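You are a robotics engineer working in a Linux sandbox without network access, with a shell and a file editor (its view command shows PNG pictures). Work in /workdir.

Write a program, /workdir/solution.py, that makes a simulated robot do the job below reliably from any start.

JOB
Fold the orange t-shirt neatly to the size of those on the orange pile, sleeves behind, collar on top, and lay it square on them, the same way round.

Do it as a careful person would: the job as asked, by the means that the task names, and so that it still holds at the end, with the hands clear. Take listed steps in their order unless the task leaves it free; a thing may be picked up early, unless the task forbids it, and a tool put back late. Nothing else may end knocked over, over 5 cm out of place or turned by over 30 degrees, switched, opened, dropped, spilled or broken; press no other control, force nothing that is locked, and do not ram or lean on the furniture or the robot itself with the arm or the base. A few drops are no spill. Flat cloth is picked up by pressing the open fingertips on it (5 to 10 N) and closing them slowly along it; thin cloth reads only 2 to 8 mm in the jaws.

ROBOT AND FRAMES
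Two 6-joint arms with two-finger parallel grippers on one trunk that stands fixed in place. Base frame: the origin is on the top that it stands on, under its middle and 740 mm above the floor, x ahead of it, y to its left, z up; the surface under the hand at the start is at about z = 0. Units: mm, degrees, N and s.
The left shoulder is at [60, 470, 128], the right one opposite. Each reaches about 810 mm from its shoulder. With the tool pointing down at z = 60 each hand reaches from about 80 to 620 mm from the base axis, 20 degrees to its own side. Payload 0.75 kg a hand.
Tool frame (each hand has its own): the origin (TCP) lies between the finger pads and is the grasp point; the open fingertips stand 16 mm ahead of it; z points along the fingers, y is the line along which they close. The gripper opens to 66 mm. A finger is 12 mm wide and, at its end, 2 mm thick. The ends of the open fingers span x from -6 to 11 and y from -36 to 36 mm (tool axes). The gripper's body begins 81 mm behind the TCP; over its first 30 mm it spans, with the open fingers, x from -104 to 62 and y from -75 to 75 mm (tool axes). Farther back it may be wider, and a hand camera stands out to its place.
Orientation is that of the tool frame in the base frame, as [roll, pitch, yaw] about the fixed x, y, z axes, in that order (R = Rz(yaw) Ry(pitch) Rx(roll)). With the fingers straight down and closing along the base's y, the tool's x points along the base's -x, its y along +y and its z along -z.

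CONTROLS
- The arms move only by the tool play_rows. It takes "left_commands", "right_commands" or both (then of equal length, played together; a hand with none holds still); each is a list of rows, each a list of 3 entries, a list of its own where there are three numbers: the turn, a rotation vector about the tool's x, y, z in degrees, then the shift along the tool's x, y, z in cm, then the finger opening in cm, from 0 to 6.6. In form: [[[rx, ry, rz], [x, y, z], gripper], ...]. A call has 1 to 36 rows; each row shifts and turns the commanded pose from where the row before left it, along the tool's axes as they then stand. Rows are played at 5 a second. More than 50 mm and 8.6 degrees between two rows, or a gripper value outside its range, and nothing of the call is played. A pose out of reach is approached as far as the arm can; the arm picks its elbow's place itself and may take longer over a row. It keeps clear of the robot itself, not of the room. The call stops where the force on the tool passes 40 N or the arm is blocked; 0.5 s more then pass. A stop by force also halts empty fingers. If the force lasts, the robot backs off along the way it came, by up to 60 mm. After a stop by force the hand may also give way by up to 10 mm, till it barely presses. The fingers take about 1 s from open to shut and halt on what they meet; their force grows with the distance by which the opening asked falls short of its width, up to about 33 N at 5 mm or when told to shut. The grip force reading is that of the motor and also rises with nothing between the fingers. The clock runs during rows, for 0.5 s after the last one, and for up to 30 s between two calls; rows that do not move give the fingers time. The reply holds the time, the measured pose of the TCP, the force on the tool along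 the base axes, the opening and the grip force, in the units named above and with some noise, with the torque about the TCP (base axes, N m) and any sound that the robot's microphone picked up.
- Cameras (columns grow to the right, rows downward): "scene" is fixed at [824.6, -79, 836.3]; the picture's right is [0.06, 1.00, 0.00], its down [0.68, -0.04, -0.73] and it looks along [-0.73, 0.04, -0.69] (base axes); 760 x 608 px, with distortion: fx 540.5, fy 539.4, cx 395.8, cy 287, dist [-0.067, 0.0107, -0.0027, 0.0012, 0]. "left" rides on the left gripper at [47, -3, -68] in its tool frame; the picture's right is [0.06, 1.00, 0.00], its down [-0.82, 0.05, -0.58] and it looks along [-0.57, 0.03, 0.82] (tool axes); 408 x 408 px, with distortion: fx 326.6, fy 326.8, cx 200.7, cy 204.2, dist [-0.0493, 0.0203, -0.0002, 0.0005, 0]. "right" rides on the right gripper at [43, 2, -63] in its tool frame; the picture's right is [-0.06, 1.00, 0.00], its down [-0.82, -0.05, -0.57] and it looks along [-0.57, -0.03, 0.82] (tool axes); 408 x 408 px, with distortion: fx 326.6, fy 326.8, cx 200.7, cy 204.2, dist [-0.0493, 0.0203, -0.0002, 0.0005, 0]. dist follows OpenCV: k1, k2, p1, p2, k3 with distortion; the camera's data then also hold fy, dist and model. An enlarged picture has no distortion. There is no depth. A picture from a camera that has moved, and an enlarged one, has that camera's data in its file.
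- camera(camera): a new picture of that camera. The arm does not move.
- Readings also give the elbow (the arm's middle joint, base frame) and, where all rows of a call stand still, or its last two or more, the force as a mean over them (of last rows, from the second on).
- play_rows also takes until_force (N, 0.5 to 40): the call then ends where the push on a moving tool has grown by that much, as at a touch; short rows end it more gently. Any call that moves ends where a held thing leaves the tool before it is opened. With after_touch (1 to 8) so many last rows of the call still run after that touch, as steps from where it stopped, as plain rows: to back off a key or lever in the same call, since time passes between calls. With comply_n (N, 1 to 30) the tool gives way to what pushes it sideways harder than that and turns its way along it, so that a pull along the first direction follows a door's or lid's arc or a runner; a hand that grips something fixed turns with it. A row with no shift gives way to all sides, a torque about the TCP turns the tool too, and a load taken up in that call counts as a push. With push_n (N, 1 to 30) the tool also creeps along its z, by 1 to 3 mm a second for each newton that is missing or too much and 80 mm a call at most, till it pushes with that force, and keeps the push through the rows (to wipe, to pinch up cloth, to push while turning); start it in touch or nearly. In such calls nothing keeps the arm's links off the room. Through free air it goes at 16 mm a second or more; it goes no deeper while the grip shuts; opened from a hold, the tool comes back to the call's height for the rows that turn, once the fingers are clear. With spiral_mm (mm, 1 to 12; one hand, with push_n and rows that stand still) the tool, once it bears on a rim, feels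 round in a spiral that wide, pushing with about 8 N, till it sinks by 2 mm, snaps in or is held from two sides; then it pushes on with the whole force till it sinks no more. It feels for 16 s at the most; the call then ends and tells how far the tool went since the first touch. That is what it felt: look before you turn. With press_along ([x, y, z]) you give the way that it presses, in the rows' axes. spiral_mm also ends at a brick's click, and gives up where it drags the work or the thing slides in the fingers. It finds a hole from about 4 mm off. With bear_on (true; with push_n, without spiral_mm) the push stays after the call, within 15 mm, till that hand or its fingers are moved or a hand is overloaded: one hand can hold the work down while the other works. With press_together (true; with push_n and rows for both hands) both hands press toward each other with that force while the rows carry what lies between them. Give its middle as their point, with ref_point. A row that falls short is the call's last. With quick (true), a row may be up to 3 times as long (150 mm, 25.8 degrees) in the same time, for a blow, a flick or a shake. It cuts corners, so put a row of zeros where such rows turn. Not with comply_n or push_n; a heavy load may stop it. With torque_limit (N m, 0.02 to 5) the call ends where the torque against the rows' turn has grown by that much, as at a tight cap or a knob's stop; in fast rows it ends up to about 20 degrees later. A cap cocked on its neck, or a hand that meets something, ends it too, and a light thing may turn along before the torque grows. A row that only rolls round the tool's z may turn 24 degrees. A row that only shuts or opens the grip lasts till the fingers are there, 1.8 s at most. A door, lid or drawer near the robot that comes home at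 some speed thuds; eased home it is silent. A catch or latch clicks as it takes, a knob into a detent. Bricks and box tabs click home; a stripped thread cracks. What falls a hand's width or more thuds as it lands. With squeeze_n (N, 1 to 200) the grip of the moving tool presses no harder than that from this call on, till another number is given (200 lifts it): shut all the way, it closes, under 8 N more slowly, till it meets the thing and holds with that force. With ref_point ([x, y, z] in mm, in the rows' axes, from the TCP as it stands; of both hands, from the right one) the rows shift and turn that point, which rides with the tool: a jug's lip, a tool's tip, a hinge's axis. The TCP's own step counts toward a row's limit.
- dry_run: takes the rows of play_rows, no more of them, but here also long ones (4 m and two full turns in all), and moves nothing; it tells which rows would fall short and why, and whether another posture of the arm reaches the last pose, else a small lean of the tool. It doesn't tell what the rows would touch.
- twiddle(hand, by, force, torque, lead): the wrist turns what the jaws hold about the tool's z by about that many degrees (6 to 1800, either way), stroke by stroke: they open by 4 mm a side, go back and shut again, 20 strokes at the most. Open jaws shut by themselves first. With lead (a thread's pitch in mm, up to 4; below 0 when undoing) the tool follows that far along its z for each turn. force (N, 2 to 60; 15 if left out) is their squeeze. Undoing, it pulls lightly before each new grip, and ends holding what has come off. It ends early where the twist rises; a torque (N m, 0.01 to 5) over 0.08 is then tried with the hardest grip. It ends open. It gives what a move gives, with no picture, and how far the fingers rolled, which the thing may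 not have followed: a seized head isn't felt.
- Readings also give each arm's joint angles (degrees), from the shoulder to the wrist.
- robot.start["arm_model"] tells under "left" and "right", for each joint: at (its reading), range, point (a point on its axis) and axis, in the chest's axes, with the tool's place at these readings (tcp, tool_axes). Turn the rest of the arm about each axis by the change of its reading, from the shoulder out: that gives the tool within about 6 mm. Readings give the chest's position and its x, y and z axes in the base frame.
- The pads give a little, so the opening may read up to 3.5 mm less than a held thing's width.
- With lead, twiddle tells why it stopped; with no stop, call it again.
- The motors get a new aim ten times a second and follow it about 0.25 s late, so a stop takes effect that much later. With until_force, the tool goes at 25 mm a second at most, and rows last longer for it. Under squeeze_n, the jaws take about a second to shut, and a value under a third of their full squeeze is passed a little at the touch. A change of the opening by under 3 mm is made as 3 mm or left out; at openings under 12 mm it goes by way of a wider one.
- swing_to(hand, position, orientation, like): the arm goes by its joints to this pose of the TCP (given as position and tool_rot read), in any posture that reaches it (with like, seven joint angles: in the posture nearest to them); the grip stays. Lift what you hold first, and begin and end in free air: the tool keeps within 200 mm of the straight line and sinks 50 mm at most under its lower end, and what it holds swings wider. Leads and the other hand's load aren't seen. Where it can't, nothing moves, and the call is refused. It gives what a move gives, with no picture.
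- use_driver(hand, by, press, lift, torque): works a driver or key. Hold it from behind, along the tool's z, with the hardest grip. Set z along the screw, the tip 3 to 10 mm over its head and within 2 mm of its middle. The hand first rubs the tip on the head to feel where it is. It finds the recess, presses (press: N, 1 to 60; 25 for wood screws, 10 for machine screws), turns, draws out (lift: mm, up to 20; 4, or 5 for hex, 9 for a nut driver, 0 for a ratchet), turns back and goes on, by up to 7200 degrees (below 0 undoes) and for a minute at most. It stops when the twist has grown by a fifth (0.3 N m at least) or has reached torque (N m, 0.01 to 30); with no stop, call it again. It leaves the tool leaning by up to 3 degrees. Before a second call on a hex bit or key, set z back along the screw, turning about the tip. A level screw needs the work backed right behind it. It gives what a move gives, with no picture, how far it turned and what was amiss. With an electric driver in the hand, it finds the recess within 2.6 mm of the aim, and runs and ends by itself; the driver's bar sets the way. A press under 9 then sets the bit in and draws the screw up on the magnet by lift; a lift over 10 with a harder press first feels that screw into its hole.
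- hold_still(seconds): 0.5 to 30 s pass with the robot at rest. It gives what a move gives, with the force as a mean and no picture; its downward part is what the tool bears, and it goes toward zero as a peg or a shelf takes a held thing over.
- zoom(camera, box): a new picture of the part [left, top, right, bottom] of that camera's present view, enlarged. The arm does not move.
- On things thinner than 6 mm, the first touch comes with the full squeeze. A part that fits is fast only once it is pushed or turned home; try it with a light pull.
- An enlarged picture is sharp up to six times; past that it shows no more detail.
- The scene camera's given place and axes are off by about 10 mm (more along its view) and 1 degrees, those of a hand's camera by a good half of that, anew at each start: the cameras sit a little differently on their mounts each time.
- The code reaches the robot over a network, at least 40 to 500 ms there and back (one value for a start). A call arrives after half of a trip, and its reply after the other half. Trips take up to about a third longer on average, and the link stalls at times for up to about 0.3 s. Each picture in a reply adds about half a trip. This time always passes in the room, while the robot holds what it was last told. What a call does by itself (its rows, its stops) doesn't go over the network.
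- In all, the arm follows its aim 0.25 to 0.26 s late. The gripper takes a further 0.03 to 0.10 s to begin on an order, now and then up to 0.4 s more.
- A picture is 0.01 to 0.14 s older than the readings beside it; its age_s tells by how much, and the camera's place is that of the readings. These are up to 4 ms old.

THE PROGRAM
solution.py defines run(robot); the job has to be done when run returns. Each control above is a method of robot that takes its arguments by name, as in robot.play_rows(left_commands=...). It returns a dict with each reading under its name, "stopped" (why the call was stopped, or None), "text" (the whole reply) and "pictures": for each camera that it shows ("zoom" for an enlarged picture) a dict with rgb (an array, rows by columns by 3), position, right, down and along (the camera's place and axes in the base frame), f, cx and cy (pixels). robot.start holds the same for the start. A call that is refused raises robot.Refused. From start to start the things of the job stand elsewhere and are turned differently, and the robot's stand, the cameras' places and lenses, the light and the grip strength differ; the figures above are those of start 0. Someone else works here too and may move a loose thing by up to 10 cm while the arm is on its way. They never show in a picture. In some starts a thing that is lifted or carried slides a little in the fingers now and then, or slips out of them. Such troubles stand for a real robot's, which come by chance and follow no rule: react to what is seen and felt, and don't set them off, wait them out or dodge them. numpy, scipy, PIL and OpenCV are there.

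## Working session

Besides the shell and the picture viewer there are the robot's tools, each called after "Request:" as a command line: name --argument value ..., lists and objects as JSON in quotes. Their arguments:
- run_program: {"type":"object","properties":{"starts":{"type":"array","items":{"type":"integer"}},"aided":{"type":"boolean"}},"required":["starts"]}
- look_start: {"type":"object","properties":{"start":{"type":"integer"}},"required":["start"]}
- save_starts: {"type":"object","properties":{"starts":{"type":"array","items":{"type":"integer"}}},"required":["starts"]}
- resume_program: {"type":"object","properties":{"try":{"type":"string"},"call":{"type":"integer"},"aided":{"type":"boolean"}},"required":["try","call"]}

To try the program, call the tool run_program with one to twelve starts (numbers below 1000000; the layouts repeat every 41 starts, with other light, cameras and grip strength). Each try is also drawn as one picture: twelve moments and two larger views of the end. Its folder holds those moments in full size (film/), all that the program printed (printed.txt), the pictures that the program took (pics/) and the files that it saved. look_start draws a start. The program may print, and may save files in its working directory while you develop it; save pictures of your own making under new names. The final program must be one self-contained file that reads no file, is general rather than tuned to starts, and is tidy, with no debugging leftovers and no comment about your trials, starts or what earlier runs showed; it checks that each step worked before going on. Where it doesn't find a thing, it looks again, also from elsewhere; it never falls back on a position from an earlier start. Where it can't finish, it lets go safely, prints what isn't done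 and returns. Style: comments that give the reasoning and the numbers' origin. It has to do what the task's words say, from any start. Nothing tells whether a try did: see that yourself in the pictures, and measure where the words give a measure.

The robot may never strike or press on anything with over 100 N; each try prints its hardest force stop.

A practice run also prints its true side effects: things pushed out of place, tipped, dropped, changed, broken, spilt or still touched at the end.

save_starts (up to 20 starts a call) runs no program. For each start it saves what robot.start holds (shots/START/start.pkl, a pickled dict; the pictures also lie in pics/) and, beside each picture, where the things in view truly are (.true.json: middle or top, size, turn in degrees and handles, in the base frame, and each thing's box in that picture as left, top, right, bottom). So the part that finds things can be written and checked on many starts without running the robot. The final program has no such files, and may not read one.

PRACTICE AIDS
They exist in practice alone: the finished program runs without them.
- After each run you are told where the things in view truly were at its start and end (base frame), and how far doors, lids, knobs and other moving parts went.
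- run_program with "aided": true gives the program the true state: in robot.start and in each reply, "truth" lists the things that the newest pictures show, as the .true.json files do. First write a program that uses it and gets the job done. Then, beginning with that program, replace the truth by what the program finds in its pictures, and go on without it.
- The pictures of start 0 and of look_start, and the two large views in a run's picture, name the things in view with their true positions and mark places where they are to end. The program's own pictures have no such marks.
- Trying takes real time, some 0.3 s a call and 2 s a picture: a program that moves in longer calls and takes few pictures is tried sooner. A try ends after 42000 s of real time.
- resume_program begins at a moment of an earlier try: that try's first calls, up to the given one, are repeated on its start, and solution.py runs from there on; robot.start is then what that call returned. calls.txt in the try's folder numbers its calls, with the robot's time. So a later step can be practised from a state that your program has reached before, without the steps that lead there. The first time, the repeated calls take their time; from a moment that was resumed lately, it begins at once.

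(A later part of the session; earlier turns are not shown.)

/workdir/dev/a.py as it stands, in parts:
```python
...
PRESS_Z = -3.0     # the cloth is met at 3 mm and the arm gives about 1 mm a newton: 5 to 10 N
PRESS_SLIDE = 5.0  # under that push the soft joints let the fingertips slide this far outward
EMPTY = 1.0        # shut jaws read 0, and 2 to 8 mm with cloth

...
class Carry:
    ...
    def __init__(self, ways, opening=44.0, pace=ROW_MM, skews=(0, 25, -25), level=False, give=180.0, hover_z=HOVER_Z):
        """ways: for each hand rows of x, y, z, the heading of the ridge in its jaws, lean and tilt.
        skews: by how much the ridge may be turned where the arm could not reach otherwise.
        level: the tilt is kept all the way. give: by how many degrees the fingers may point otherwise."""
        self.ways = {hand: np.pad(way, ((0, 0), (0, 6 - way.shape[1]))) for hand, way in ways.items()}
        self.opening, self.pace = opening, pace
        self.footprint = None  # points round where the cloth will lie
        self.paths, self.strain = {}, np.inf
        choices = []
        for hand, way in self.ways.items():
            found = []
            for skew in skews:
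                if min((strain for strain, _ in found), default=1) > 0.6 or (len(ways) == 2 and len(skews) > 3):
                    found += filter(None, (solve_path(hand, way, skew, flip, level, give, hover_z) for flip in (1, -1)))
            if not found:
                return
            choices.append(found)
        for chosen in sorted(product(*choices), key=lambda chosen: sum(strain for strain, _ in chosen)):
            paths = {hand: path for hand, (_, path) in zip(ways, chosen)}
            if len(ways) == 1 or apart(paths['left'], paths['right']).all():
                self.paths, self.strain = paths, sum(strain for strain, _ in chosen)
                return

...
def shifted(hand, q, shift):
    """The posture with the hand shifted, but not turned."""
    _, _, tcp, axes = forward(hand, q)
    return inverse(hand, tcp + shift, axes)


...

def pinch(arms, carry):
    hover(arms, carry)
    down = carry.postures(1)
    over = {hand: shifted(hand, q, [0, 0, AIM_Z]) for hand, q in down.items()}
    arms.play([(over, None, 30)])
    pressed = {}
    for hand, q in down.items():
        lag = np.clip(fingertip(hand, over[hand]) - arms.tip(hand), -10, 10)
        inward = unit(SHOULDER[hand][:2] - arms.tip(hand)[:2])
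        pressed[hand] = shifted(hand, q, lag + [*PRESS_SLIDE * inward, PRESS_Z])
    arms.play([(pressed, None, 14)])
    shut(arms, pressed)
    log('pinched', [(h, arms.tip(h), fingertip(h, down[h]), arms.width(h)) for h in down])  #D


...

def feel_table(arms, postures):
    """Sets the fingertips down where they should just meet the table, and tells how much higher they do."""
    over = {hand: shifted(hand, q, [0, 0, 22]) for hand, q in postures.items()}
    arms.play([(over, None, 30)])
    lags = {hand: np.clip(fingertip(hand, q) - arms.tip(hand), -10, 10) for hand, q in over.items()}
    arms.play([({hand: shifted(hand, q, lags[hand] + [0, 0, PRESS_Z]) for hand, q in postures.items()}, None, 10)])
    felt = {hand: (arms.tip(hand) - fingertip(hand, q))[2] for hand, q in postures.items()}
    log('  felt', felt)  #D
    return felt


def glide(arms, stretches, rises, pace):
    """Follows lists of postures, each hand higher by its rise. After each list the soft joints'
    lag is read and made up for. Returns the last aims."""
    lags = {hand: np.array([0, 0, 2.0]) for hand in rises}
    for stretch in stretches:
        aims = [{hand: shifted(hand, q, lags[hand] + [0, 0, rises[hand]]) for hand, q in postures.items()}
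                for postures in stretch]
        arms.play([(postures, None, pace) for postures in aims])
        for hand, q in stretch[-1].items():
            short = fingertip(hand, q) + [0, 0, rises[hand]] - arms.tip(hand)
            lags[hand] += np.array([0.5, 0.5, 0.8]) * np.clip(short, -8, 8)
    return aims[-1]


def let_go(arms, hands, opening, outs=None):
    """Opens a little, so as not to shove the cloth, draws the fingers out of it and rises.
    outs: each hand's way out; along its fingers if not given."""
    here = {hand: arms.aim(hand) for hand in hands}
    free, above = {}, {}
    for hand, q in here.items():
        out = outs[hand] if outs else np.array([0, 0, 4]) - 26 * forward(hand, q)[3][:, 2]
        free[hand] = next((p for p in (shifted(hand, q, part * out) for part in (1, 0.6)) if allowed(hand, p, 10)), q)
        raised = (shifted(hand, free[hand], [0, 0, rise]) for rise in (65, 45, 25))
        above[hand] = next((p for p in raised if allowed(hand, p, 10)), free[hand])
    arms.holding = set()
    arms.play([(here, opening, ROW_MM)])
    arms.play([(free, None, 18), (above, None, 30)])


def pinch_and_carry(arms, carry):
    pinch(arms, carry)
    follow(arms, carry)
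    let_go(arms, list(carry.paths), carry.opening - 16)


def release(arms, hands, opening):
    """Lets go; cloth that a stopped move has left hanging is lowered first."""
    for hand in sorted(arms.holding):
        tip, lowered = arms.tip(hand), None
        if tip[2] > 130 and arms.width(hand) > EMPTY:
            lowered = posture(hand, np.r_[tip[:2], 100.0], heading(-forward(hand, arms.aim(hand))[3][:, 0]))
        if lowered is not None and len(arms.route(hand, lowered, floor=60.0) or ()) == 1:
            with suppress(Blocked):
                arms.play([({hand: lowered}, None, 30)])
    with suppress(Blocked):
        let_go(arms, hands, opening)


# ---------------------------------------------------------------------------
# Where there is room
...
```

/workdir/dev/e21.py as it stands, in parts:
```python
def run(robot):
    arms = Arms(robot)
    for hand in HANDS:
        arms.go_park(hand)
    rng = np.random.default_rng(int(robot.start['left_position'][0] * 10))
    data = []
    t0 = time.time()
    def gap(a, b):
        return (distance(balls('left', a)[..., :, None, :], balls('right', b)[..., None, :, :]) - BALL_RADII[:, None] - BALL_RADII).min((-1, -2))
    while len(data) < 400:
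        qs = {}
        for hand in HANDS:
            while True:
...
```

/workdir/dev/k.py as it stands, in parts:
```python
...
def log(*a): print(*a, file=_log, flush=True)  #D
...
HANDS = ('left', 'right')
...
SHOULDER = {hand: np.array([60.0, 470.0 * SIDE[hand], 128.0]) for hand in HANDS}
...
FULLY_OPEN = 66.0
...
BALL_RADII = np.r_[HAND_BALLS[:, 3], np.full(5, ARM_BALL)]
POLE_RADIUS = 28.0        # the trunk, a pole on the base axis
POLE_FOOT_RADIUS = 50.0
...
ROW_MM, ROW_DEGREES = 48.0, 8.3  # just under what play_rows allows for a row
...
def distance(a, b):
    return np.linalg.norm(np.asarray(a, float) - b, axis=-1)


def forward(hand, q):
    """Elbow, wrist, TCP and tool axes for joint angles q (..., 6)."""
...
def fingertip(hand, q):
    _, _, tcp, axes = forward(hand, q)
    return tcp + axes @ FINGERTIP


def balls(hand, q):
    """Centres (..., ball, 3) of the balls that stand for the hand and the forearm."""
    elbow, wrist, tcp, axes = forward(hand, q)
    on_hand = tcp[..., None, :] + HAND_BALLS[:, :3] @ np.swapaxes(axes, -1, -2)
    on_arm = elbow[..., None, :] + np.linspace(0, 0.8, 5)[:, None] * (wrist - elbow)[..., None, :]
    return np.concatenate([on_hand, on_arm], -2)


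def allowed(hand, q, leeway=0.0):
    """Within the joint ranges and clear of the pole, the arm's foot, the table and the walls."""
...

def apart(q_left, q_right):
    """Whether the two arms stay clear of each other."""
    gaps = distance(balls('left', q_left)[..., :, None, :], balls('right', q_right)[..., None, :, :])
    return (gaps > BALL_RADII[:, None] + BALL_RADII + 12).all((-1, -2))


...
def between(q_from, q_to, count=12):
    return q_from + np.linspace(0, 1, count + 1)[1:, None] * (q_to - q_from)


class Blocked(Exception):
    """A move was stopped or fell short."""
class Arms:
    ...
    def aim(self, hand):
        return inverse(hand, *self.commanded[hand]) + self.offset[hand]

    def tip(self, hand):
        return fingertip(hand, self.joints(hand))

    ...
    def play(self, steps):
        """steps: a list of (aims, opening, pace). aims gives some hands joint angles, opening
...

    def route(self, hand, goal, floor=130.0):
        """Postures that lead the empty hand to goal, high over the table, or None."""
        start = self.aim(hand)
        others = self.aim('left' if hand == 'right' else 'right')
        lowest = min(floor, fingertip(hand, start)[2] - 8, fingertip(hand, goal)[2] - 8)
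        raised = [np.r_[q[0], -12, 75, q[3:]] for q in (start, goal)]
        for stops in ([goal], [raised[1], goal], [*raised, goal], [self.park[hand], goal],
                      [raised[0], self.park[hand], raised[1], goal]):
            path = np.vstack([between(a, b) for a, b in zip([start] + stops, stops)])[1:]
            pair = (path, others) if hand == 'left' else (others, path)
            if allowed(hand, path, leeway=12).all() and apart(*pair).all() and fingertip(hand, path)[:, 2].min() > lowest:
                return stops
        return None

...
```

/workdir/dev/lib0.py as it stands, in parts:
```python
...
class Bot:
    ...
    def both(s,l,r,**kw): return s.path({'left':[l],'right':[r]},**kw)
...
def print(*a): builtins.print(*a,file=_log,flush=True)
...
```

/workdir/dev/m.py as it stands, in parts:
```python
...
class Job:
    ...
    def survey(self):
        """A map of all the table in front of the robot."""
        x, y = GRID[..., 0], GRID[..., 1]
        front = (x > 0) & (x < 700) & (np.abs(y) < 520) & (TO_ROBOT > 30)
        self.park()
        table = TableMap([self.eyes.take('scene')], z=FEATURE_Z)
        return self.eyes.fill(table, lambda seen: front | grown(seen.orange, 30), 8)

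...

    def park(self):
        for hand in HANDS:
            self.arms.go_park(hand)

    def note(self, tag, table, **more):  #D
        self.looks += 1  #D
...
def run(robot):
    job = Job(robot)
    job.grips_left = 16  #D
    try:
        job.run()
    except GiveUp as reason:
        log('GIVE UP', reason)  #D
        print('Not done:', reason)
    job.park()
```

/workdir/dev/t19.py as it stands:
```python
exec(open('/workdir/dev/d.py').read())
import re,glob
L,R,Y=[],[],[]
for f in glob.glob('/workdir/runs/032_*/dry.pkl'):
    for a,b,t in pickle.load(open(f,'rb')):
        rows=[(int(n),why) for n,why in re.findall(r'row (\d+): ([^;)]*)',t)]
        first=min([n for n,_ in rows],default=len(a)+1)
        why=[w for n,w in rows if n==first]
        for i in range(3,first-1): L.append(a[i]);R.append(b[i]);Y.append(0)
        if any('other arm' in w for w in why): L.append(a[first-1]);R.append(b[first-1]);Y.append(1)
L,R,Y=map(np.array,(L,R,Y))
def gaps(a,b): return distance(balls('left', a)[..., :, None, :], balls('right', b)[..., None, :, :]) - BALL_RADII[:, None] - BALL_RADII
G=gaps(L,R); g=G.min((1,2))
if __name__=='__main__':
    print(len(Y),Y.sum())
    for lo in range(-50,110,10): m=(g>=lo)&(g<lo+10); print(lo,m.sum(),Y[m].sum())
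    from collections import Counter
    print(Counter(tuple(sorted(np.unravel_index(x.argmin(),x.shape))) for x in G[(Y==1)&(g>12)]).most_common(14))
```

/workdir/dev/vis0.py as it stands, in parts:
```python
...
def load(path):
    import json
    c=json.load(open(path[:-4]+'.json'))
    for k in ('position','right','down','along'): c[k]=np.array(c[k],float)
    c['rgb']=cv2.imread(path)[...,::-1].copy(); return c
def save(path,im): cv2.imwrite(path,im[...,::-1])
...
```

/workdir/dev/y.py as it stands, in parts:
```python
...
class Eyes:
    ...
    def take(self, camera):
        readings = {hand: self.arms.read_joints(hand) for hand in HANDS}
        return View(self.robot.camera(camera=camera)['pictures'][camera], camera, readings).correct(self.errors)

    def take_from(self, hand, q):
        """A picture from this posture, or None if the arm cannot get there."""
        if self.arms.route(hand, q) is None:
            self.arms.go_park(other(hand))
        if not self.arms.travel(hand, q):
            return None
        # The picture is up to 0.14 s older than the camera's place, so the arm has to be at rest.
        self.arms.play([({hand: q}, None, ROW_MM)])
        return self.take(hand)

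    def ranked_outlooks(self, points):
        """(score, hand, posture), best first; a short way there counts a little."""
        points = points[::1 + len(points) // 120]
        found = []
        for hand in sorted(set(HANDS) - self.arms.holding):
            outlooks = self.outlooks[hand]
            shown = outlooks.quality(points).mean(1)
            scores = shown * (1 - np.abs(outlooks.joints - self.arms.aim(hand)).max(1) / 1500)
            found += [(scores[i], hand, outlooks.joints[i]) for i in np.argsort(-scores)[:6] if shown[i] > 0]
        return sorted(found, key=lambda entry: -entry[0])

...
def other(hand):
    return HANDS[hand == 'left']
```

View /tmp/a.png

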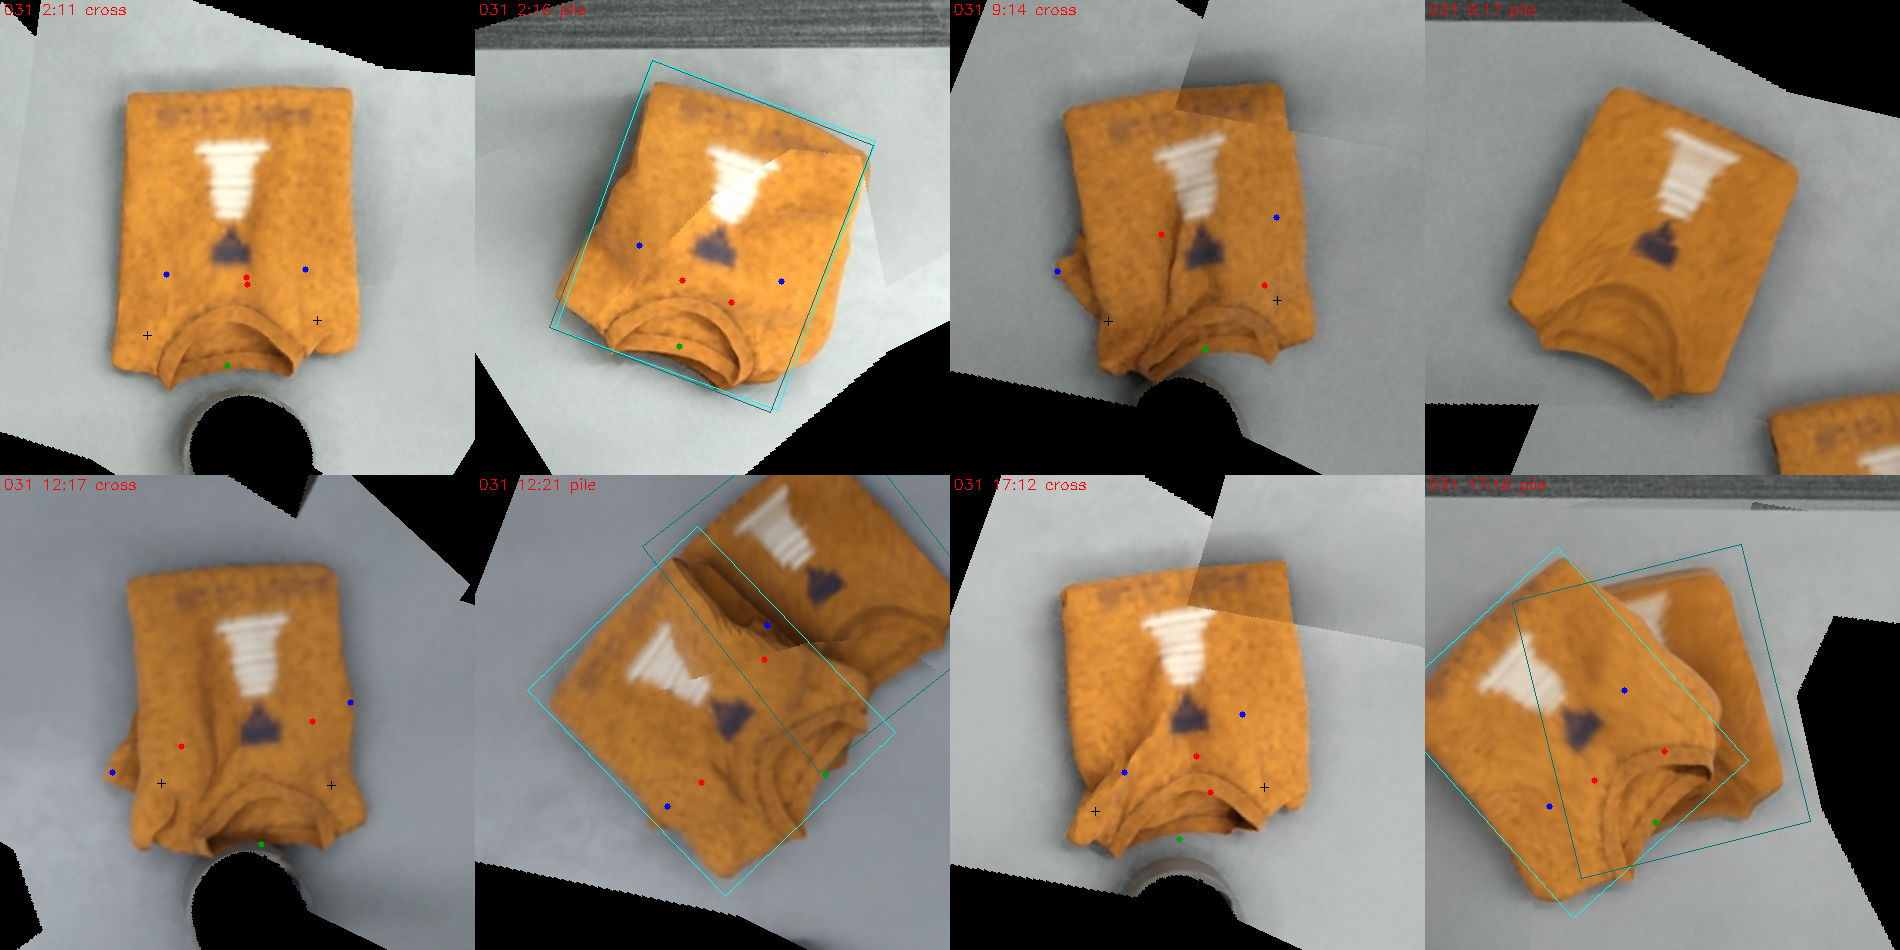

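```bash
cd /workdir/dev
python - <<'E'
import re
def sub(f,a,b,n=1):
    s=open(f).read(); assert s.count(a)>=1,(f,a); open(f,'w').write(s.replace(a,b) if n==0 else s.replace(a,b,n))
# --- k.py
sub('k.py','''def apart(q_left, q_right):
    """Whether the two arms stay clear of each other."""
    gaps = distance(balls('left', q_left)[..., :, None, :], balls('right', q_right)[..., None, :, :])
    return (gaps > BALL_RADII[:, None] + BALL_RADII + 12).all((-1, -2))
''','''def arm_gap(postures):
    """The least gap between the two arms, over one or many postures of each."""
    gaps = distance(balls('left', postures['left'])[..., :, None, :], balls('right', postures['right'])[..., None, :, :])
    return (gaps - BALL_RADII[:, None] - BALL_RADII).min()
''')
sub('k.py','''POLE_RADIUS = 28.0 ''','''ARM_GAP = 20.0            # the robot refuses to bring the two arms' balls nearer than about 15 mm
POLE_RADIUS = 28.0 ''')
s=open('k.py').read()
i=s.index('    def route(self')
s=s[:i]+'''    def keeps_apart(self, postures):
        """Whether these postures keep the arms clear of each other, or at least no nearer than now."""
        now = {hand: self.aim(hand) for hand in HANDS}
        return arm_gap({**now, **postures}) > min(ARM_GAP, arm_gap(now) - 2)

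    def route(self, hand, goal, floor=130.0):
        """Postures that lead the empty hand to goal, high over the table, or None."""
        start = self.aim(hand)
        ends = fingertip(hand, np.array([start, goal]))
        raised = [np.r_[q[0], -12, 75, q[3:]] for q in (start, goal)]
        lifted_first = start - [0, 10, 0, 0, 0, 0]
        for stops in ([goal], [lifted_first, goal], [raised[1], goal], [*raised, goal], [self.park[hand], goal],
                      [raised[0], self.park[hand], raised[1], goal]):
            path = np.vstack([between(a, b) for a, b in zip([start] + stops, stops)])[1:]
            tips = fingertip(hand, path)
            # From a low end the fingertips climb to the floor at 1 in 3 or steeper.
            lowest = np.minimum((ends[:, 2] + distance(tips[:, None, :2], ends[:, :2]) / 3).min(1) - 12, floor)
            if allowed(hand, path, leeway=12).all() and self.keeps_apart({hand: path}) and (tips[:, 2] > lowest).all():
                return stops
        return None

    def travel(self, hand, goal, opening=FULLY_OPEN):
        stops = self.route(hand, goal)
        if stops is None:
            return False
        if np.abs(goal - self.aim(hand)).max() > 0.5 or opening != self.opening[hand]:
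            self.play([({hand: q}, opening, ROW_MM) for q in stops])
        return True

    def go_park(self, *hands):
        """Parks these hands, or both. Whichever has a free way goes first; where none has, each
        goes as far as the robot lets it."""
        waiting = list(hands or HANDS)
        for free_way in (True, True, False, True, True, False):
            for hand in list(waiting):
                with suppress(Blocked):
                    if not free_way:
                        self.play([({hand: self.aim(hand) - [0, 10, 0, 0, 0, 0]}, FULLY_OPEN, ROW_MM),
                                   ({hand: self.park[hand]}, FULLY_OPEN, ROW_MM)])
                    if self.travel(hand, self.park[hand]):
                        waiting.remove(hand)
'''
open('k.py','w').write(s)
# --- y.py
sub('y.py','''        if not self.arms.travel(hand, q):
            return None
        # The picture is up to 0.14 s older than the camera's place, so the arm has to be at rest.
        self.arms.play([({hand: q}, None, ROW_MM)])
        return self.take(hand)
''','''        with suppress(Blocked):
            if self.arms.travel(hand, q):
                # The picture is up to 0.14 s older than the camera's place, so the arm has to be at rest.
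                self.arms.play([({hand: q}, None, ROW_MM)])
                return self.take(hand)
        return None
''')
sub('y.py','for hand in sorted(set(HANDS) - self.arms.holding):','for hand in HANDS:')
# --- a.py
sub('a.py',"apart(paths['left'], paths['right']).all()","arm_gap(paths) > ARM_GAP")
sub('a.py','''        for hand in HANDS:
            arms.go_park(hand)
    raise Blocked''','''        arms.go_park()
    raise Blocked''')
sub('a.py','''def pinch(arms, carry):''','''def press_z(hand, q):
    """The arm is the stiffer the nearer to its foot it presses."""
    return np.interp(distance(fingertip(hand, q)[:2], SHOULDER[hand][:2]), [230, 420], [0, PRESS_Z])


def pinch(arms, carry):''')
sub('a.py','[*PRESS_SLIDE * inward, PRESS_Z]','[*PRESS_SLIDE * inward, press_z(hand, q)]')
s=open('a.py').read()
i=s.index('def feel_table'); j=s.index('def pinch_and_carry')
s=s[:i]+'''def feel_table(arms, postures):
    """Sets the fingertips down where they should just meet the table, and tells how much higher they do."""
    over = {hand: shifted(hand, q, [0, 0, 22]) for hand, q in postures.items()}
    arms.play([(over, None, 20)])
    lags = {hand: np.clip(fingertip(hand, q) - arms.tip(hand), -10, 10) for hand, q in over.items()}
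    arms.play([({hand: shifted(hand, q, lags[hand] + [0, 0, press_z(hand, q) + 1]) for hand, q in postures.items()}, None, 10)])
    felt = {hand: (arms.tip(hand) - fingertip(hand, q))[2] for hand, q in postures.items()}
    log('  felt', felt)  #D
    if max(felt.values()) > FELT_MOST:
        raise Blocked('the fingertips came down on something')
    return felt


def glide(arms, stretches, rises, pace, most=(np.inf, np.inf)):
    """Follows lists of postures, each hand higher by its rise. After each list the soft joints' lag
    is read and made up for. most: how far a hand may lag and ride up. Returns the last aims."""
    lags = {hand: np.array([0, 0, 2.0]) for hand in rises}
    for stretch in stretches:
        aims = [{hand: shifted(hand, q, lags[hand] + [0, 0, rises[hand]]) for hand, q in postures.items()}
                for postures in stretch]
        arms.play([(postures, None, pace) for postures in aims])
        for hand, q in stretch[-1].items():
            short = fingertip(hand, q) + [0, 0, rises[hand]] - arms.tip(hand)
            if np.hypot(*short[:2]) > most[0] or -short[2] > most[1]:
                raise Blocked('the fingertips are held up')
            lags[hand] += np.array([0.5, 0.5, 0.8]) * np.clip(short, -8, 8)
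    return aims[-1]


def let_go(arms, hands, opening, outs=None):
    """Opens a little, so as not to shove the cloth, draws the fingers out of it and rises.
    outs: each hand's way out; along its fingers if not given."""
    def next_step(postures, choices):
        postures = dict(postures)
        for hand, q in postures.items():
            postures[hand] = next((choice for choice in choices(hand, q) if allowed(hand, choice, 10)
                                   and arms.keeps_apart({**postures, hand: choice})), q)
        return postures

    def ways_out(hand, q):
        out = outs[hand] if outs else np.array([0, 0, 4]) - 26 * forward(hand, q)[3][:, 2]
        return [shifted(hand, q, part * out) for part in (1, 0.6)]

    def ways_up(hand, q):
        # Where the arm is too short to rise straight, it swings up from the shoulder.
        return [shifted(hand, q, [0, 0, 65]), q - [0, 7, 0, 0, 0, 0], shifted(hand, q, [0, 0, 30])]

    here = {hand: arms.aim(hand) for hand in hands}
    free = next_step(here, ways_out)
    arms.holding = set()
    with suppress(Blocked):
        arms.play([(here, opening, ROW_MM)])
    with suppress(Blocked):
        arms.play([(free, None, 18), (next_step(free, ways_up), None, 30)])


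'''+s[j:]
s=s.replace('''    with suppress(Blocked):
        let_go(arms, hands, opening)
''','''    let_go(arms, hands, opening)
''')
s=s.replace('''EMPTY = 1.0 ''','''FELT_MOST = 11.0   # the table is felt up to 7 mm higher than reckoned
EMPTY = 1.0 ''')
open('a.py','w').write(s)
sub('m.py','''    def park(self):
        for hand in HANDS:
            self.arms.go_park(hand)

''','')
sub('m.py','self.park()','self.arms.go_park()',0)
sub('m.py','job.park()','job.arms.go_park()',0)
E
grep -n "apart(\|\.park()" *.py | grep -v "^e\|^z\|^lib"; cat t16.py t14.py t7.py fake.py
```

```text
a.py:201:                                   and arms.keeps_apart({**postures, hand: choice})), q)
k.py:275:    def keeps_apart(self, postures):
k.py:292:            if allowed(hand, path, leeway=12).all() and self.keeps_apart({hand: path}) and (tips[:, 2] > lowest).all():
# offline pile logistics on all layouts, with push errors
import os,json
os.environ['MODS']='k.py v.py c.py y.py p.py s.py a.py g.py f.py u.py w.py m.py'
exec(open('/workdir/dev/d.py').read())
exec(open('/workdir/dev/layouts.py').read())
from multiprocessing import Pool
FX=.39 if len(sys.argv)>7 or len(sys.argv)==1 else .75
def one(s):
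    global push
    push_reach.cache_clear(); FREE_Y[:]=[-620,620]; rng=np.random.default_rng(s)
    class F: start=pickle.load(open(f'/workdir/shots/{s}/start.pkl','rb'))
    job=Job.__new__(Job); job.arms=Arms(F); job.home=None; job.far_edge=EDGES[s]
    x,y,a=PILES[s]; job.set_pile(Stack(np.array([x,y],float),toward(a+90.),184,226,42.)); job.home=job.pile
    T=json.load(open(f'/workdir/shots/{s}/pics/000_scene.true.json'))['things']
    heap=[t for t in T if 'neck' in t][0]; job.mask=grown(hull_of(np.array(heap['corners'])[:,:2]),12); heapmask=job.mask
    im=np.full(GRID.shape[:2]+(3,),255,np.uint8); im[TO_ROBOT<0]=0; im[job.room.to_edge<0]=200; im[job.mask]=(255,200,150); im=show(im)
    trail=[]; col=[(0,160,0)]
    def fake_push(arms,c):
        (h,w),=c.ways.items(); cv2.polylines(im,[np.int32(px(w[:,:2]))],False,col[0],3); trail.append(h[0])
    push=fake_push
    def measure(e):
        d=distance(e.centre,job.pile.centre)
        job.set_pile(e.at(e.pose+rng.normal(size=3)*np.array([1,1,.3])*(3+d*.05)*(d>0)))
        cv2.polylines(im,[np.int32(px(job.pile.corners()))],True,col[0],1)
    job.measure_pile=measure; t=time.time()
    cv2.polylines(im,[np.int32(px(job.pile.corners()))],True,(0,0,0),3)
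    job.make_room(); trail.append('|')
    job.mask=hull_of(np.array([[200,-330],[200,200],[350,200],[350,-330]])*[1,np.sign(y)]); job.make_room(); trail.append('|')
    st=folded_at(fold_place(job.room),job.pile); st.top=55; st.length=233; job.mask=polygon_mask(st.corners())
    cv2.polylines(im,[np.int32(px(st.corners()))],True,(255,120,0),2); col[0]=(0,0,255)
    planned=lambda pile: plan_transfer(st,job.mask,pile)
    ok=job.slide_pile(planned, partial(job.haul_to, st), 14); trail.append('|' if ok else 'X')
    stop=job.pile.pose.round()
    job.mask=np.zeros_like(job.mask); job.pile=job.pile.at(job.pile.pose); job.pile.top=97; col[0]=(255,0,0)
    trail.append('' if job.return_pile() else 'X')
    txt='%d %s'%(s,''.join(trail)); print(txt,stop,'%.0fs'%(time.time()-t),flush=True)
    im=cv2.resize(im[40:460,20:700],None,fx=FX,fy=FX,interpolation=cv2.INTER_AREA); cv2.putText(im,txt,(3,12),0,.45,(200,0,200),1)
    return im
save('/tmp/a.png',tile(Pool(2).map(one,[int(a) for a in sys.argv[1:]] or list(PILES),1),6 if FX<.5 else 3))
import os
os.environ['MODS']='k.py v.py c.py y.py p.py s.py a.py g.py f.py u.py w.py'
exec(open('/workdir/dev/d.py').read())
from multiprocessing import Pool
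pile=Stack(np.array([300.,300]),toward(170),189,229,42)
def one(a):
    hx,y,ang=a
    lie=Lie(*((hx,y)+PATTERN_MIDDLE[0]*toward(ang)),ang); out=[]; t=time.time()
    for side in (1,-1):
        for sl in (165,235):
            c=plan_side_fold(lie,side,[(24,157,2*79+SIDE_LOOP-157),(305,sl,2*94+SIDE_LOOP-sl)])
            out.append('%.2f'%c.strain if c else ' -- ')
    c=plan_cross_fold(lie,[lie.unfolded(np.array([425.,s*68])) for s in (1,-1)],229); out.append('X%.2f'%c.strain if c else 'X --')
    st=folded_at(lie,pile); st.length=235
    c=plan_transfer(st,polygon_mask(st.corners()),pile); out.append('T%.2f'%c.strain if c else 'T --')
    return '%s %s %.1fs'%(a,' '.join(out),time.time()-t)
print('\n'.join(Pool(2).map(one,[(hx,y,a) for hx in (60,75,90,108,125) for y,a in ((0,0),(20,0),(35,0),(0,8),(15,-8),(15,8))])))
exec(open('/workdir/dev/fake.py').read())
D=pickle.load(open('/workdir/runs/013_start11/look01.pkl','rb'))
job=restore(R(D['commanded']),'/workdir/runs/013_start11/look01.pkl',11); job.pile.top=42.
fs=iter(sys.argv[1:])
def look(expected,z=CLOTH_Z):
    D=pickle.load(open('/workdir/runs/%s.pkl'%next(fs),'rb'))
    def mk(d):
        v = View.__new__(View); v.__dict__.update(d); return v
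    job.table=TableMap([mk(d) for d in D['views']],z,pile=job.pile); job.mask=pieces(job.table.orange&~polygon_mask(job.pile.corners(14)))[0]
job.look=look; job.measure_pile=lambda e:job.set_pile(e)
lie=tracked(flat_lie(job.mask),job.mask,(1,-1)); print(lie.unfolded(np.zeros(2)),lie.angle,flaws(lie,job.mask))
job.put_on_pile(job.fold(lie)); print(job.return_pile())
# offline robot: follows commands exactly, returns stored pictures
import sys,os
os.chdir('/tmp'); exec(open('/workdir/solution.py').read())
S=pickle.load(open('/workdir/shots/11/start.pkl','rb'))
class R:
    start=dict(S)
    def __init__(s,cmd):
        s.pose={h:[np.array(cmd[h][0]),np.array(cmd[h][1])] for h in HANDS}; s.t=0; s.start=s.reply()
    def reply(s):
        r=dict(stopped=None,clock=s.t)
        for h in HANDS:
            r[h+'_position']=s.pose[h][0]; r[h+'_tool_rot']=Rotation.from_matrix(s.pose[h][1]).as_euler('xyz',degrees=True); r[h+'_width']=5; r[h+'_force']=[0,0,0]; r[h+'_finger_force']=0
        return r
    def play_rows(s,left_commands=None,right_commands=None,**k):
        for h,rows in (('left',left_commands),('right',right_commands)):
            for t,d,g in rows or []:
                assert np.linalg.norm(t)<=8.6 and np.linalg.norm(d)<=5, (t,d)
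                s.pose[h][0]=s.pose[h][0]+s.pose[h][1]@np.array(d)*10; s.pose[h][1]=s.pose[h][1]@Rotation.from_rotvec(t,degrees=True).as_matrix()
        s.t+=0.2*len(left_commands or right_commands)+0.5
        return s.reply()
    def camera(s,camera): return dict(pictures=S['pictures'])
```

```bash
cd /workdir/runs; grep -h "LOOK" 031_start2/log.txt 031_start9/log.txt 031_start17/log.txt| grep -v "hang\|ends" | cut -c1-90 | awk 'NR%1==0' | sed -n '6,16p;21,28p;36,42p'; python - <<'E'
import pickle
D=pickle.load(open('/workdir/runs/031_start2/look19.pkl','rb'))
for t in D['truth']: print(t)
E
```

```text
LOOK 9 side+1 3 t 463.6 23:24 [([333.0, -13.0, 7.0], 42.0, 0.7)]
LOOK 10 side-1 3 t 501.3 23:27 [([330.0, 4.0, 8.0], 41.0, 0.51)]
LOOK 11 cross 2 t 549.5 23:32 [([183.0, 1.0, 14.0], 36.0, 0.29)]
LOOK 12 pile 2 t 560.4 23:32 [([183.0, 1.0, 14.0], 36.0, 0.29)]
LOOK 13 pile 1 t 593.0 23:33 [([183.0, 1.0, 14.0], 36.0, 0.29)]
LOOK 14 pile 3 t 620.9 23:33 [([183.0, 1.0, 14.0], 36.0, 0.29)]
LOOK 15 pile 2 t 645.6 23:34 [([183.0, 1.0, 14.0], 36.0, 0.29)]
LOOK 16 pile 2 t 695.7 23:39 [([440.0, 175.0, 62.0], 95.0, 0.28)]
LOOK 17 pile 2 t 729.8 23:41 [([441.0, 325.0, 62.0], 95.0, 0.28)]
LOOK 18 pile 1 t 754.5 23:42 [([320.0, 317.0, 62.0], 95.0, 0.28)]
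LOOK 19 pile 2 t 780.8 23:44 [([331.0, 348.0, 62.0], 94.0, 0.28)]
LOOK 13 side-1 2 t 676.7 23:43 [([328.0, 14.0, 10.0], 45.0, 0.47)]
LOOK 14 cross 2 t 720.0 23:49 [([174.0, -2.0, 17.0], 47.0, 0.27)]
LOOK 15 pile 1 t 729.8 23:50 [([174.0, -2.0, 17.0], 47.0, 0.27)]
LOOK 16 pile 1 t 741.0 23:52 [([174.0, -2.0, 17.0], 47.0, 0.27)]
LOOK 17 pile 2 t 778.7 23:58 [([174.0, -2.0, 17.0], 47.0, 0.27)]
LOOK 18 pile 2 t 826.9 00:05 [([411.0, 177.0, 62.0], 95.0, 0.27)]
LOOK 19 pile 1 t 859.0 00:07 [([440.0, 383.0, 62.0], 92.0, 0.27)]
LOOK 20 pile 1 t 880.2 00:08 [([437.0, 399.0, 62.0], 91.0, 0.27)]
LOOK 11 side-1 3 t 564.0 23:30 [([322.0, 12.0, 8.0], 39.0, 0.51)]
LOOK 12 cross 2 t 611.1 23:34 [([179.0, -2.0, 16.0], 47.0, 0.27)]
LOOK 13 pile 1 t 622.2 23:34 [([179.0, -2.0, 16.0], 47.0, 0.27)]
LOOK 14 pile 2 t 657.5 23:34 [([179.0, -2.0, 16.0], 47.0, 0.27)]
LOOK 15 pile 2 t 714.1 23:41 [([392.0, 187.0, 60.0], 93.0, 0.29)]
LOOK 16 pile 2 t 754.2 23:43 [([390.0, 347.0, 60.0], 91.0, 0.29)]
LOOK 17 pile 2 t 784.2 23:44 [([334.0, 284.0, 60.0], 91.0, 0.29)]
{'name': 'orange t-shirt', 'centre': [331.0, 348.0, 62.0], 'corners': [[213.0, 278.0, 33.0], [383.0, 233.0, 52.0], [450.0, 397.0, 58.0], [282.0, 486.0, 49.0]], 'top_z': 94.0, 'own_corners': [[264.0, 346.0, 49.0], [284.0, 384.0, 52.0], [313.0, 418.0, 50.0], [278.0, 306.0, 55.0]], 'lies_open': 0.28, 'neck': [231.0, 391.0, 43.0]}
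{'name': 'folded orange t-shirt', 'centre': [320.0, 357.0, 31.0], 'size': [189.0, 229.0, 21.0], 'yaw': 67.0, 'tilt': 0, 'foot_top_z': [21.0, 42.0]}
{'name': 'folded orange t-shirt', 'centre': [319.0, 358.0, 10.0], 'size': [189.0, 229.0, 21.0], 'yaw': 67.0, 'tilt': 0, 'foot_top_z': [-2.0, 22.0]}
```

```bash
cd /workdir/runs; ls 031_start2/film 031_start2/pics | tail -32; python - <<'E'
from PIL import Image
im=Image.open('/workdir/runs/031_start2/film.png'); print(im.size)
w,h=im.size
im.crop((0,int(h*0.55),w,h)).save('/tmp/a.png')
E
```

```text
299_left.json
299_left.png
312_left.json
312_left.png
321_left.json
321_left.png
325_left.json
325_left.png
328_left.json
328_left.png
340_left.json
340_left.png
343_left.json
343_left.png
357_scene.json
357_scene.png
362_scene.json
362_scene.png
369_left.json
369_left.png
372_left.json
372_left.png
385_left.json
385_left.png
388_left.json
388_left.png
401_left.json
401_left.png
412_left.json
412_left.png
415_left.json
415_left.png
(1280, 1000)
```

View /tmp/a.png

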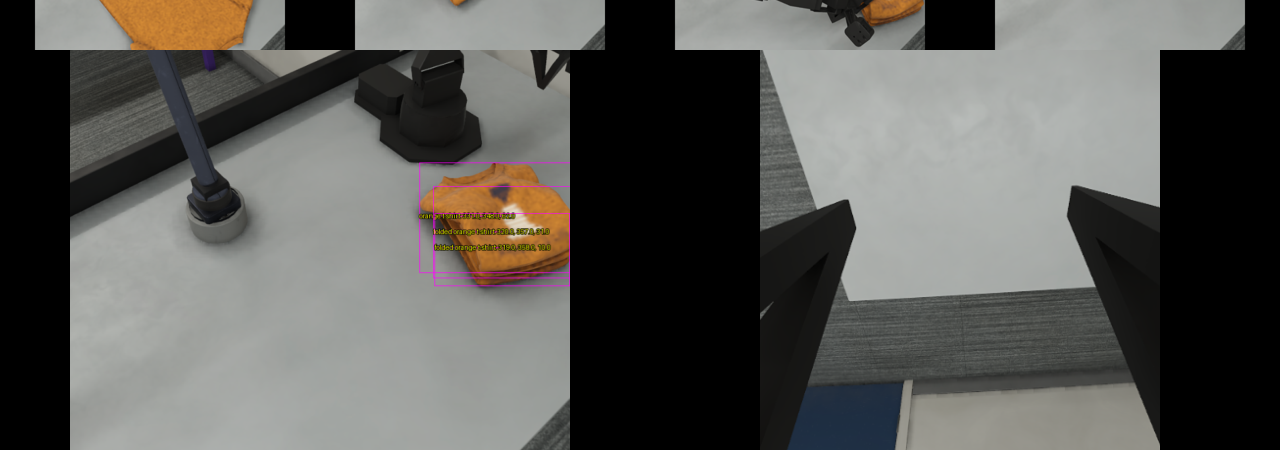

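```bash
cd /workdir/runs/031_start2; python - <<'E'
from PIL import Image
ims=[Image.open(f'pics/{n}_scene.png').crop((330,170,760,520)).resize((860,700),Image.LANCZOS) for n in (357,362)]
ims2=[Image.open(f'pics/{n}_left.png').resize((573,573),Image.LANCZOS) for n in (369,372,415)]
o=Image.new('RGB',(1720,1273))
for i,m in enumerate(ims): o.paste(m,(860*i,0))
for i,m in enumerate(ims2): o.paste(m,(573*i,700))
o.save('/tmp/a.png')
E
sed -n '/CARRY transfer/,/LOOK 16/p' log.txt | cut -c1-220 | head -30
```

```text
CARRY transfer 0.10 {'right': (array([ 226.1,  -95.1,   25.4, -179.9]), array([ 458.9,  116.1,   73. , -199.2])), 'left': (array([ 225.8,   98.3,   25.4, -359.9]), array([ 492.9,  213.8,   73. , -379.2]))}
  play t=650.0 rows 15 sim 4.4 real 3 r tip [228.1 -95.3 118.6] err [ 2.  -0.2  8.2] F [0.6 1.1 2.5] w 59.5/0
  play t=654.9 rows 21 sim 4.9 real 4 l tip [226.6  96.8 105.6] err [ 0.9 -1.5 -4.8] F [ 4.  -4.8 -0.4] w 59.8/0
  play t=656.2 rows 3 sim 1.3 real 1 l tip [226.8  97.7  51.1] err [ 1.2 -0.7  3.8] F [ 0.5 -0.4  3.4] w 59.8/0 r tip [229.  -95.7  55.7] err [ 2.9 -0.6  8.4] F [0.4 0.3 2.9] w 59.5/0
  play t=657.7 rows 4 sim 1.5 real 1 l tip [226.7  97.8  27.6] err [ 2.  -1.1  8.6] F [-3.6 14.3 19.3] w 59.2/0 r tip [228.9 -93.7  27. ] err [ 5.6  0.6 12.7] F [ -3.1 -12.1  17.6] w 58.8/0
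  felt {'right': np.float64(1.5985263497435582), 'left': np.float64(2.2203518468238457)}
  play t=659.0 rows 3 sim 1.3 real 1 l tip [225.8  98.8  27.6] err [ 0.   0.5 -4. ] F [ 2.  -0.2 -3.1] w 59.8/0 r tip [225.7 -97.2  29.2] err [-0.3 -2.  -1.8] F [ 2.1  1.  -4.8] w 59.5/0
  play t=660.1 rows 2 sim 1.1 real 1 l tip [222.9  91.   30.4] err [-2.6  2.9 -2.7] F [-1.8  2.7 -0.8] w 59.8/0 r tip [226.4 -88.2  34. ] err [ 0.1 -4.1  3.2] F [-2.7 -4.4  0.9] w 59.5/0
  play t=661.2 rows 2 sim 1.1 real 2 l tip [224.3  78.9  31.6] err [-2.7  2.1 -0.9] F [-0.9  3.8  1.6] w 59.8/0 r tip [227.4 -76.7  29.5] err [ 1.3 -4.2  2.7] F [-2.6 -5.1  1.8] w 59.5/0
  play t=662.3 rows 2 sim 1.1 real 10 l tip [225.3  68.6  29.7] err [-2.5  2.1 -1.2] F [-2.8  5.   2.1] w 59.8/0 r tip [226.2 -65.6  29. ] err [ 0.7 -3.8  2.6] F [-2.  -5.6  2.1] w 59.5/0
  play t=663.4 rows 2 sim 1.1 real 13 l tip [226.4  59.3  29.5] err [-1.6  2.9 -1.4] F [-2.3  4.7  1.9] w 59.8/0 r tip [226.2 -56.2  28.5] err [ 0.8 -4.6  2. ] F [-2.1 -5.4  1.9] w 59.5/0
  play t=664.5 rows 2 sim 1.1 real 15 l tip [226.   47.6  30.6] err [-1.7  1.7 -0.3] F [-1.4  5.   2. ] w 59.8/0 r tip [226.2 -45.9  29.2] err [ 0.9 -4.9  2.3] F [-1.9 -5.2  1.8] w 59.5/0
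  play t=666.1 rows 1 sim 1.6 real 29 l tip [226.5  46.8  30.6] err [-1.2  0.9 -0.3] F [-2.2  3.7  2.1] w 5.4/33 r tip [226.2 -45.4  28.6] err [ 0.9 -4.4  1.7] F [-2.7 -3.5  1.7] w 6.8/33
  scooped {'left': (array([226.5,  46.8,  30.6]), 5.4), 'right': (array([226.2, -45.4,  28.6]), 6.8)}
  play t=672.5 rows 28 sim 6.4 real 97 l tip [341.  264.  243.4] err [-2.4 -1.8 -4.6] F [-5.6 -0.3 -1.2] w 5.4/33 r tip [308.3 164.2 245. ] err [-1.2 -3.8 -2.4] F [ -4.5 -10.7  -3.7] w 6.8/33
  play t=673.8 rows 2 sim 1.3 real 18 l tip [352.5 262.3 220. ] err [ 0.8 -0.6 -0.3] F [ 0.9 -0.3  1.6] w 5.4/33 r tip [313.2 166.1 226.3] err [-4.6  0.8  6.9] F [1.3 2.9 3.1] w 6.8/33
  play t=675.9 rows 7 sim 2.1 real 28 l tip [443.9 230.9 142.4] err [-2.   0.7 -6.1] F [-6.6  1.4 -1.2] w 5.4/33 r tip [411.3 133.7 149.4] err [-3.3  1.8  6.8] F [-0.7  0.1  1.7] w 6.8/33
  play t=677.2 rows 3 sim 1.3 real 14 l tip [474.8 221.3 105.5] err [-2.3  1.9 -5. ] F [-7.   2.2  1. ] w 5.4/33 r tip [442.  122.3 106.2] err [-3.   1.5  7.6] F [0.7 2.  2.1] w 6.8/33
  play t=678.3 rows 2 sim 1.1 real 13 l tip [491.7 213.5  76. ] err [-2.8  0.7 -4.3] F [-8.2  1.  -0.1] w 5.4/33 r tip [455.5 116.   68.5] err [-6.2  1.3  1.4] F [-6.1 -6.7  2. ] w 6.8/33
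  play t=679.9 rows 1 sim 1.6 real 23 l tip [493.8 212.5  76.7] err [-0.7 -0.4 -3.5] F [-6.6  1.2  1. ] w 30.6/0 r tip [456.  116.3  68.1] err [-5.7  1.6  1. ] F [-4.9 -4.1  1.3] w 29.6/0
  play t=682.0 rows 7 sim 2.1 real 29 l tip [509.7 261.8 142.1] err [ -2.8  -3.  -19.4] F [ 1.7 -0.8 -4.2] w 30.6/0 r tip [437.5  62.4 131.1] err [ -5.9  -0.2 -16.9] F [-0.4  0.4 -3.9] w 29.6/0
  play t=684.3 rows 8 sim 2.3 real 3 l tip [305.5 417.5 266. ] err [ 5.7 -2.1 -4.2] F [3.6 0.5 2. ] w 65.6/0
  play t=687.5 rows 12 sim 3.2 real 2 r tip [ 301.8 -416.3  271.7] err [1.7 3.4 1.7] F [4.6 0.9 3.4] w 65.6/0
  play t=691.8 rows 18 sim 4.3 real 3 l tip [368.4 208.3 449.7] err [ 2.9  3.6 -5.3] F [-3.5  3.9 -5.3] w 65.6/0
  play t=692.7 rows 1 sim 0.9 real 1 l tip [368.3 207.6 450.2] err [ 2.7  2.9 -4.8] F [-3.7  2.3 -4.9] w 65.6/0
  play t=694.8 rows 5 sim 2.1 real 1 l tip [538.8 216.3 309.2] err [-1.4 -2.  -8. ] F [-9.4  2.4 -5.3] w 65.6/0
  play t=695.7 rows 1 sim 0.9 real 1 l tip [539.7 216.2 309.3] err [-0.5 -2.2 -7.9] F [-8.5  1.9 -5.5] w 65.6/0
LOOK 16 pile 2 t 695.7 23:39 [([440.0, 175.0, 62.0], 95.0, 0.28)]
```

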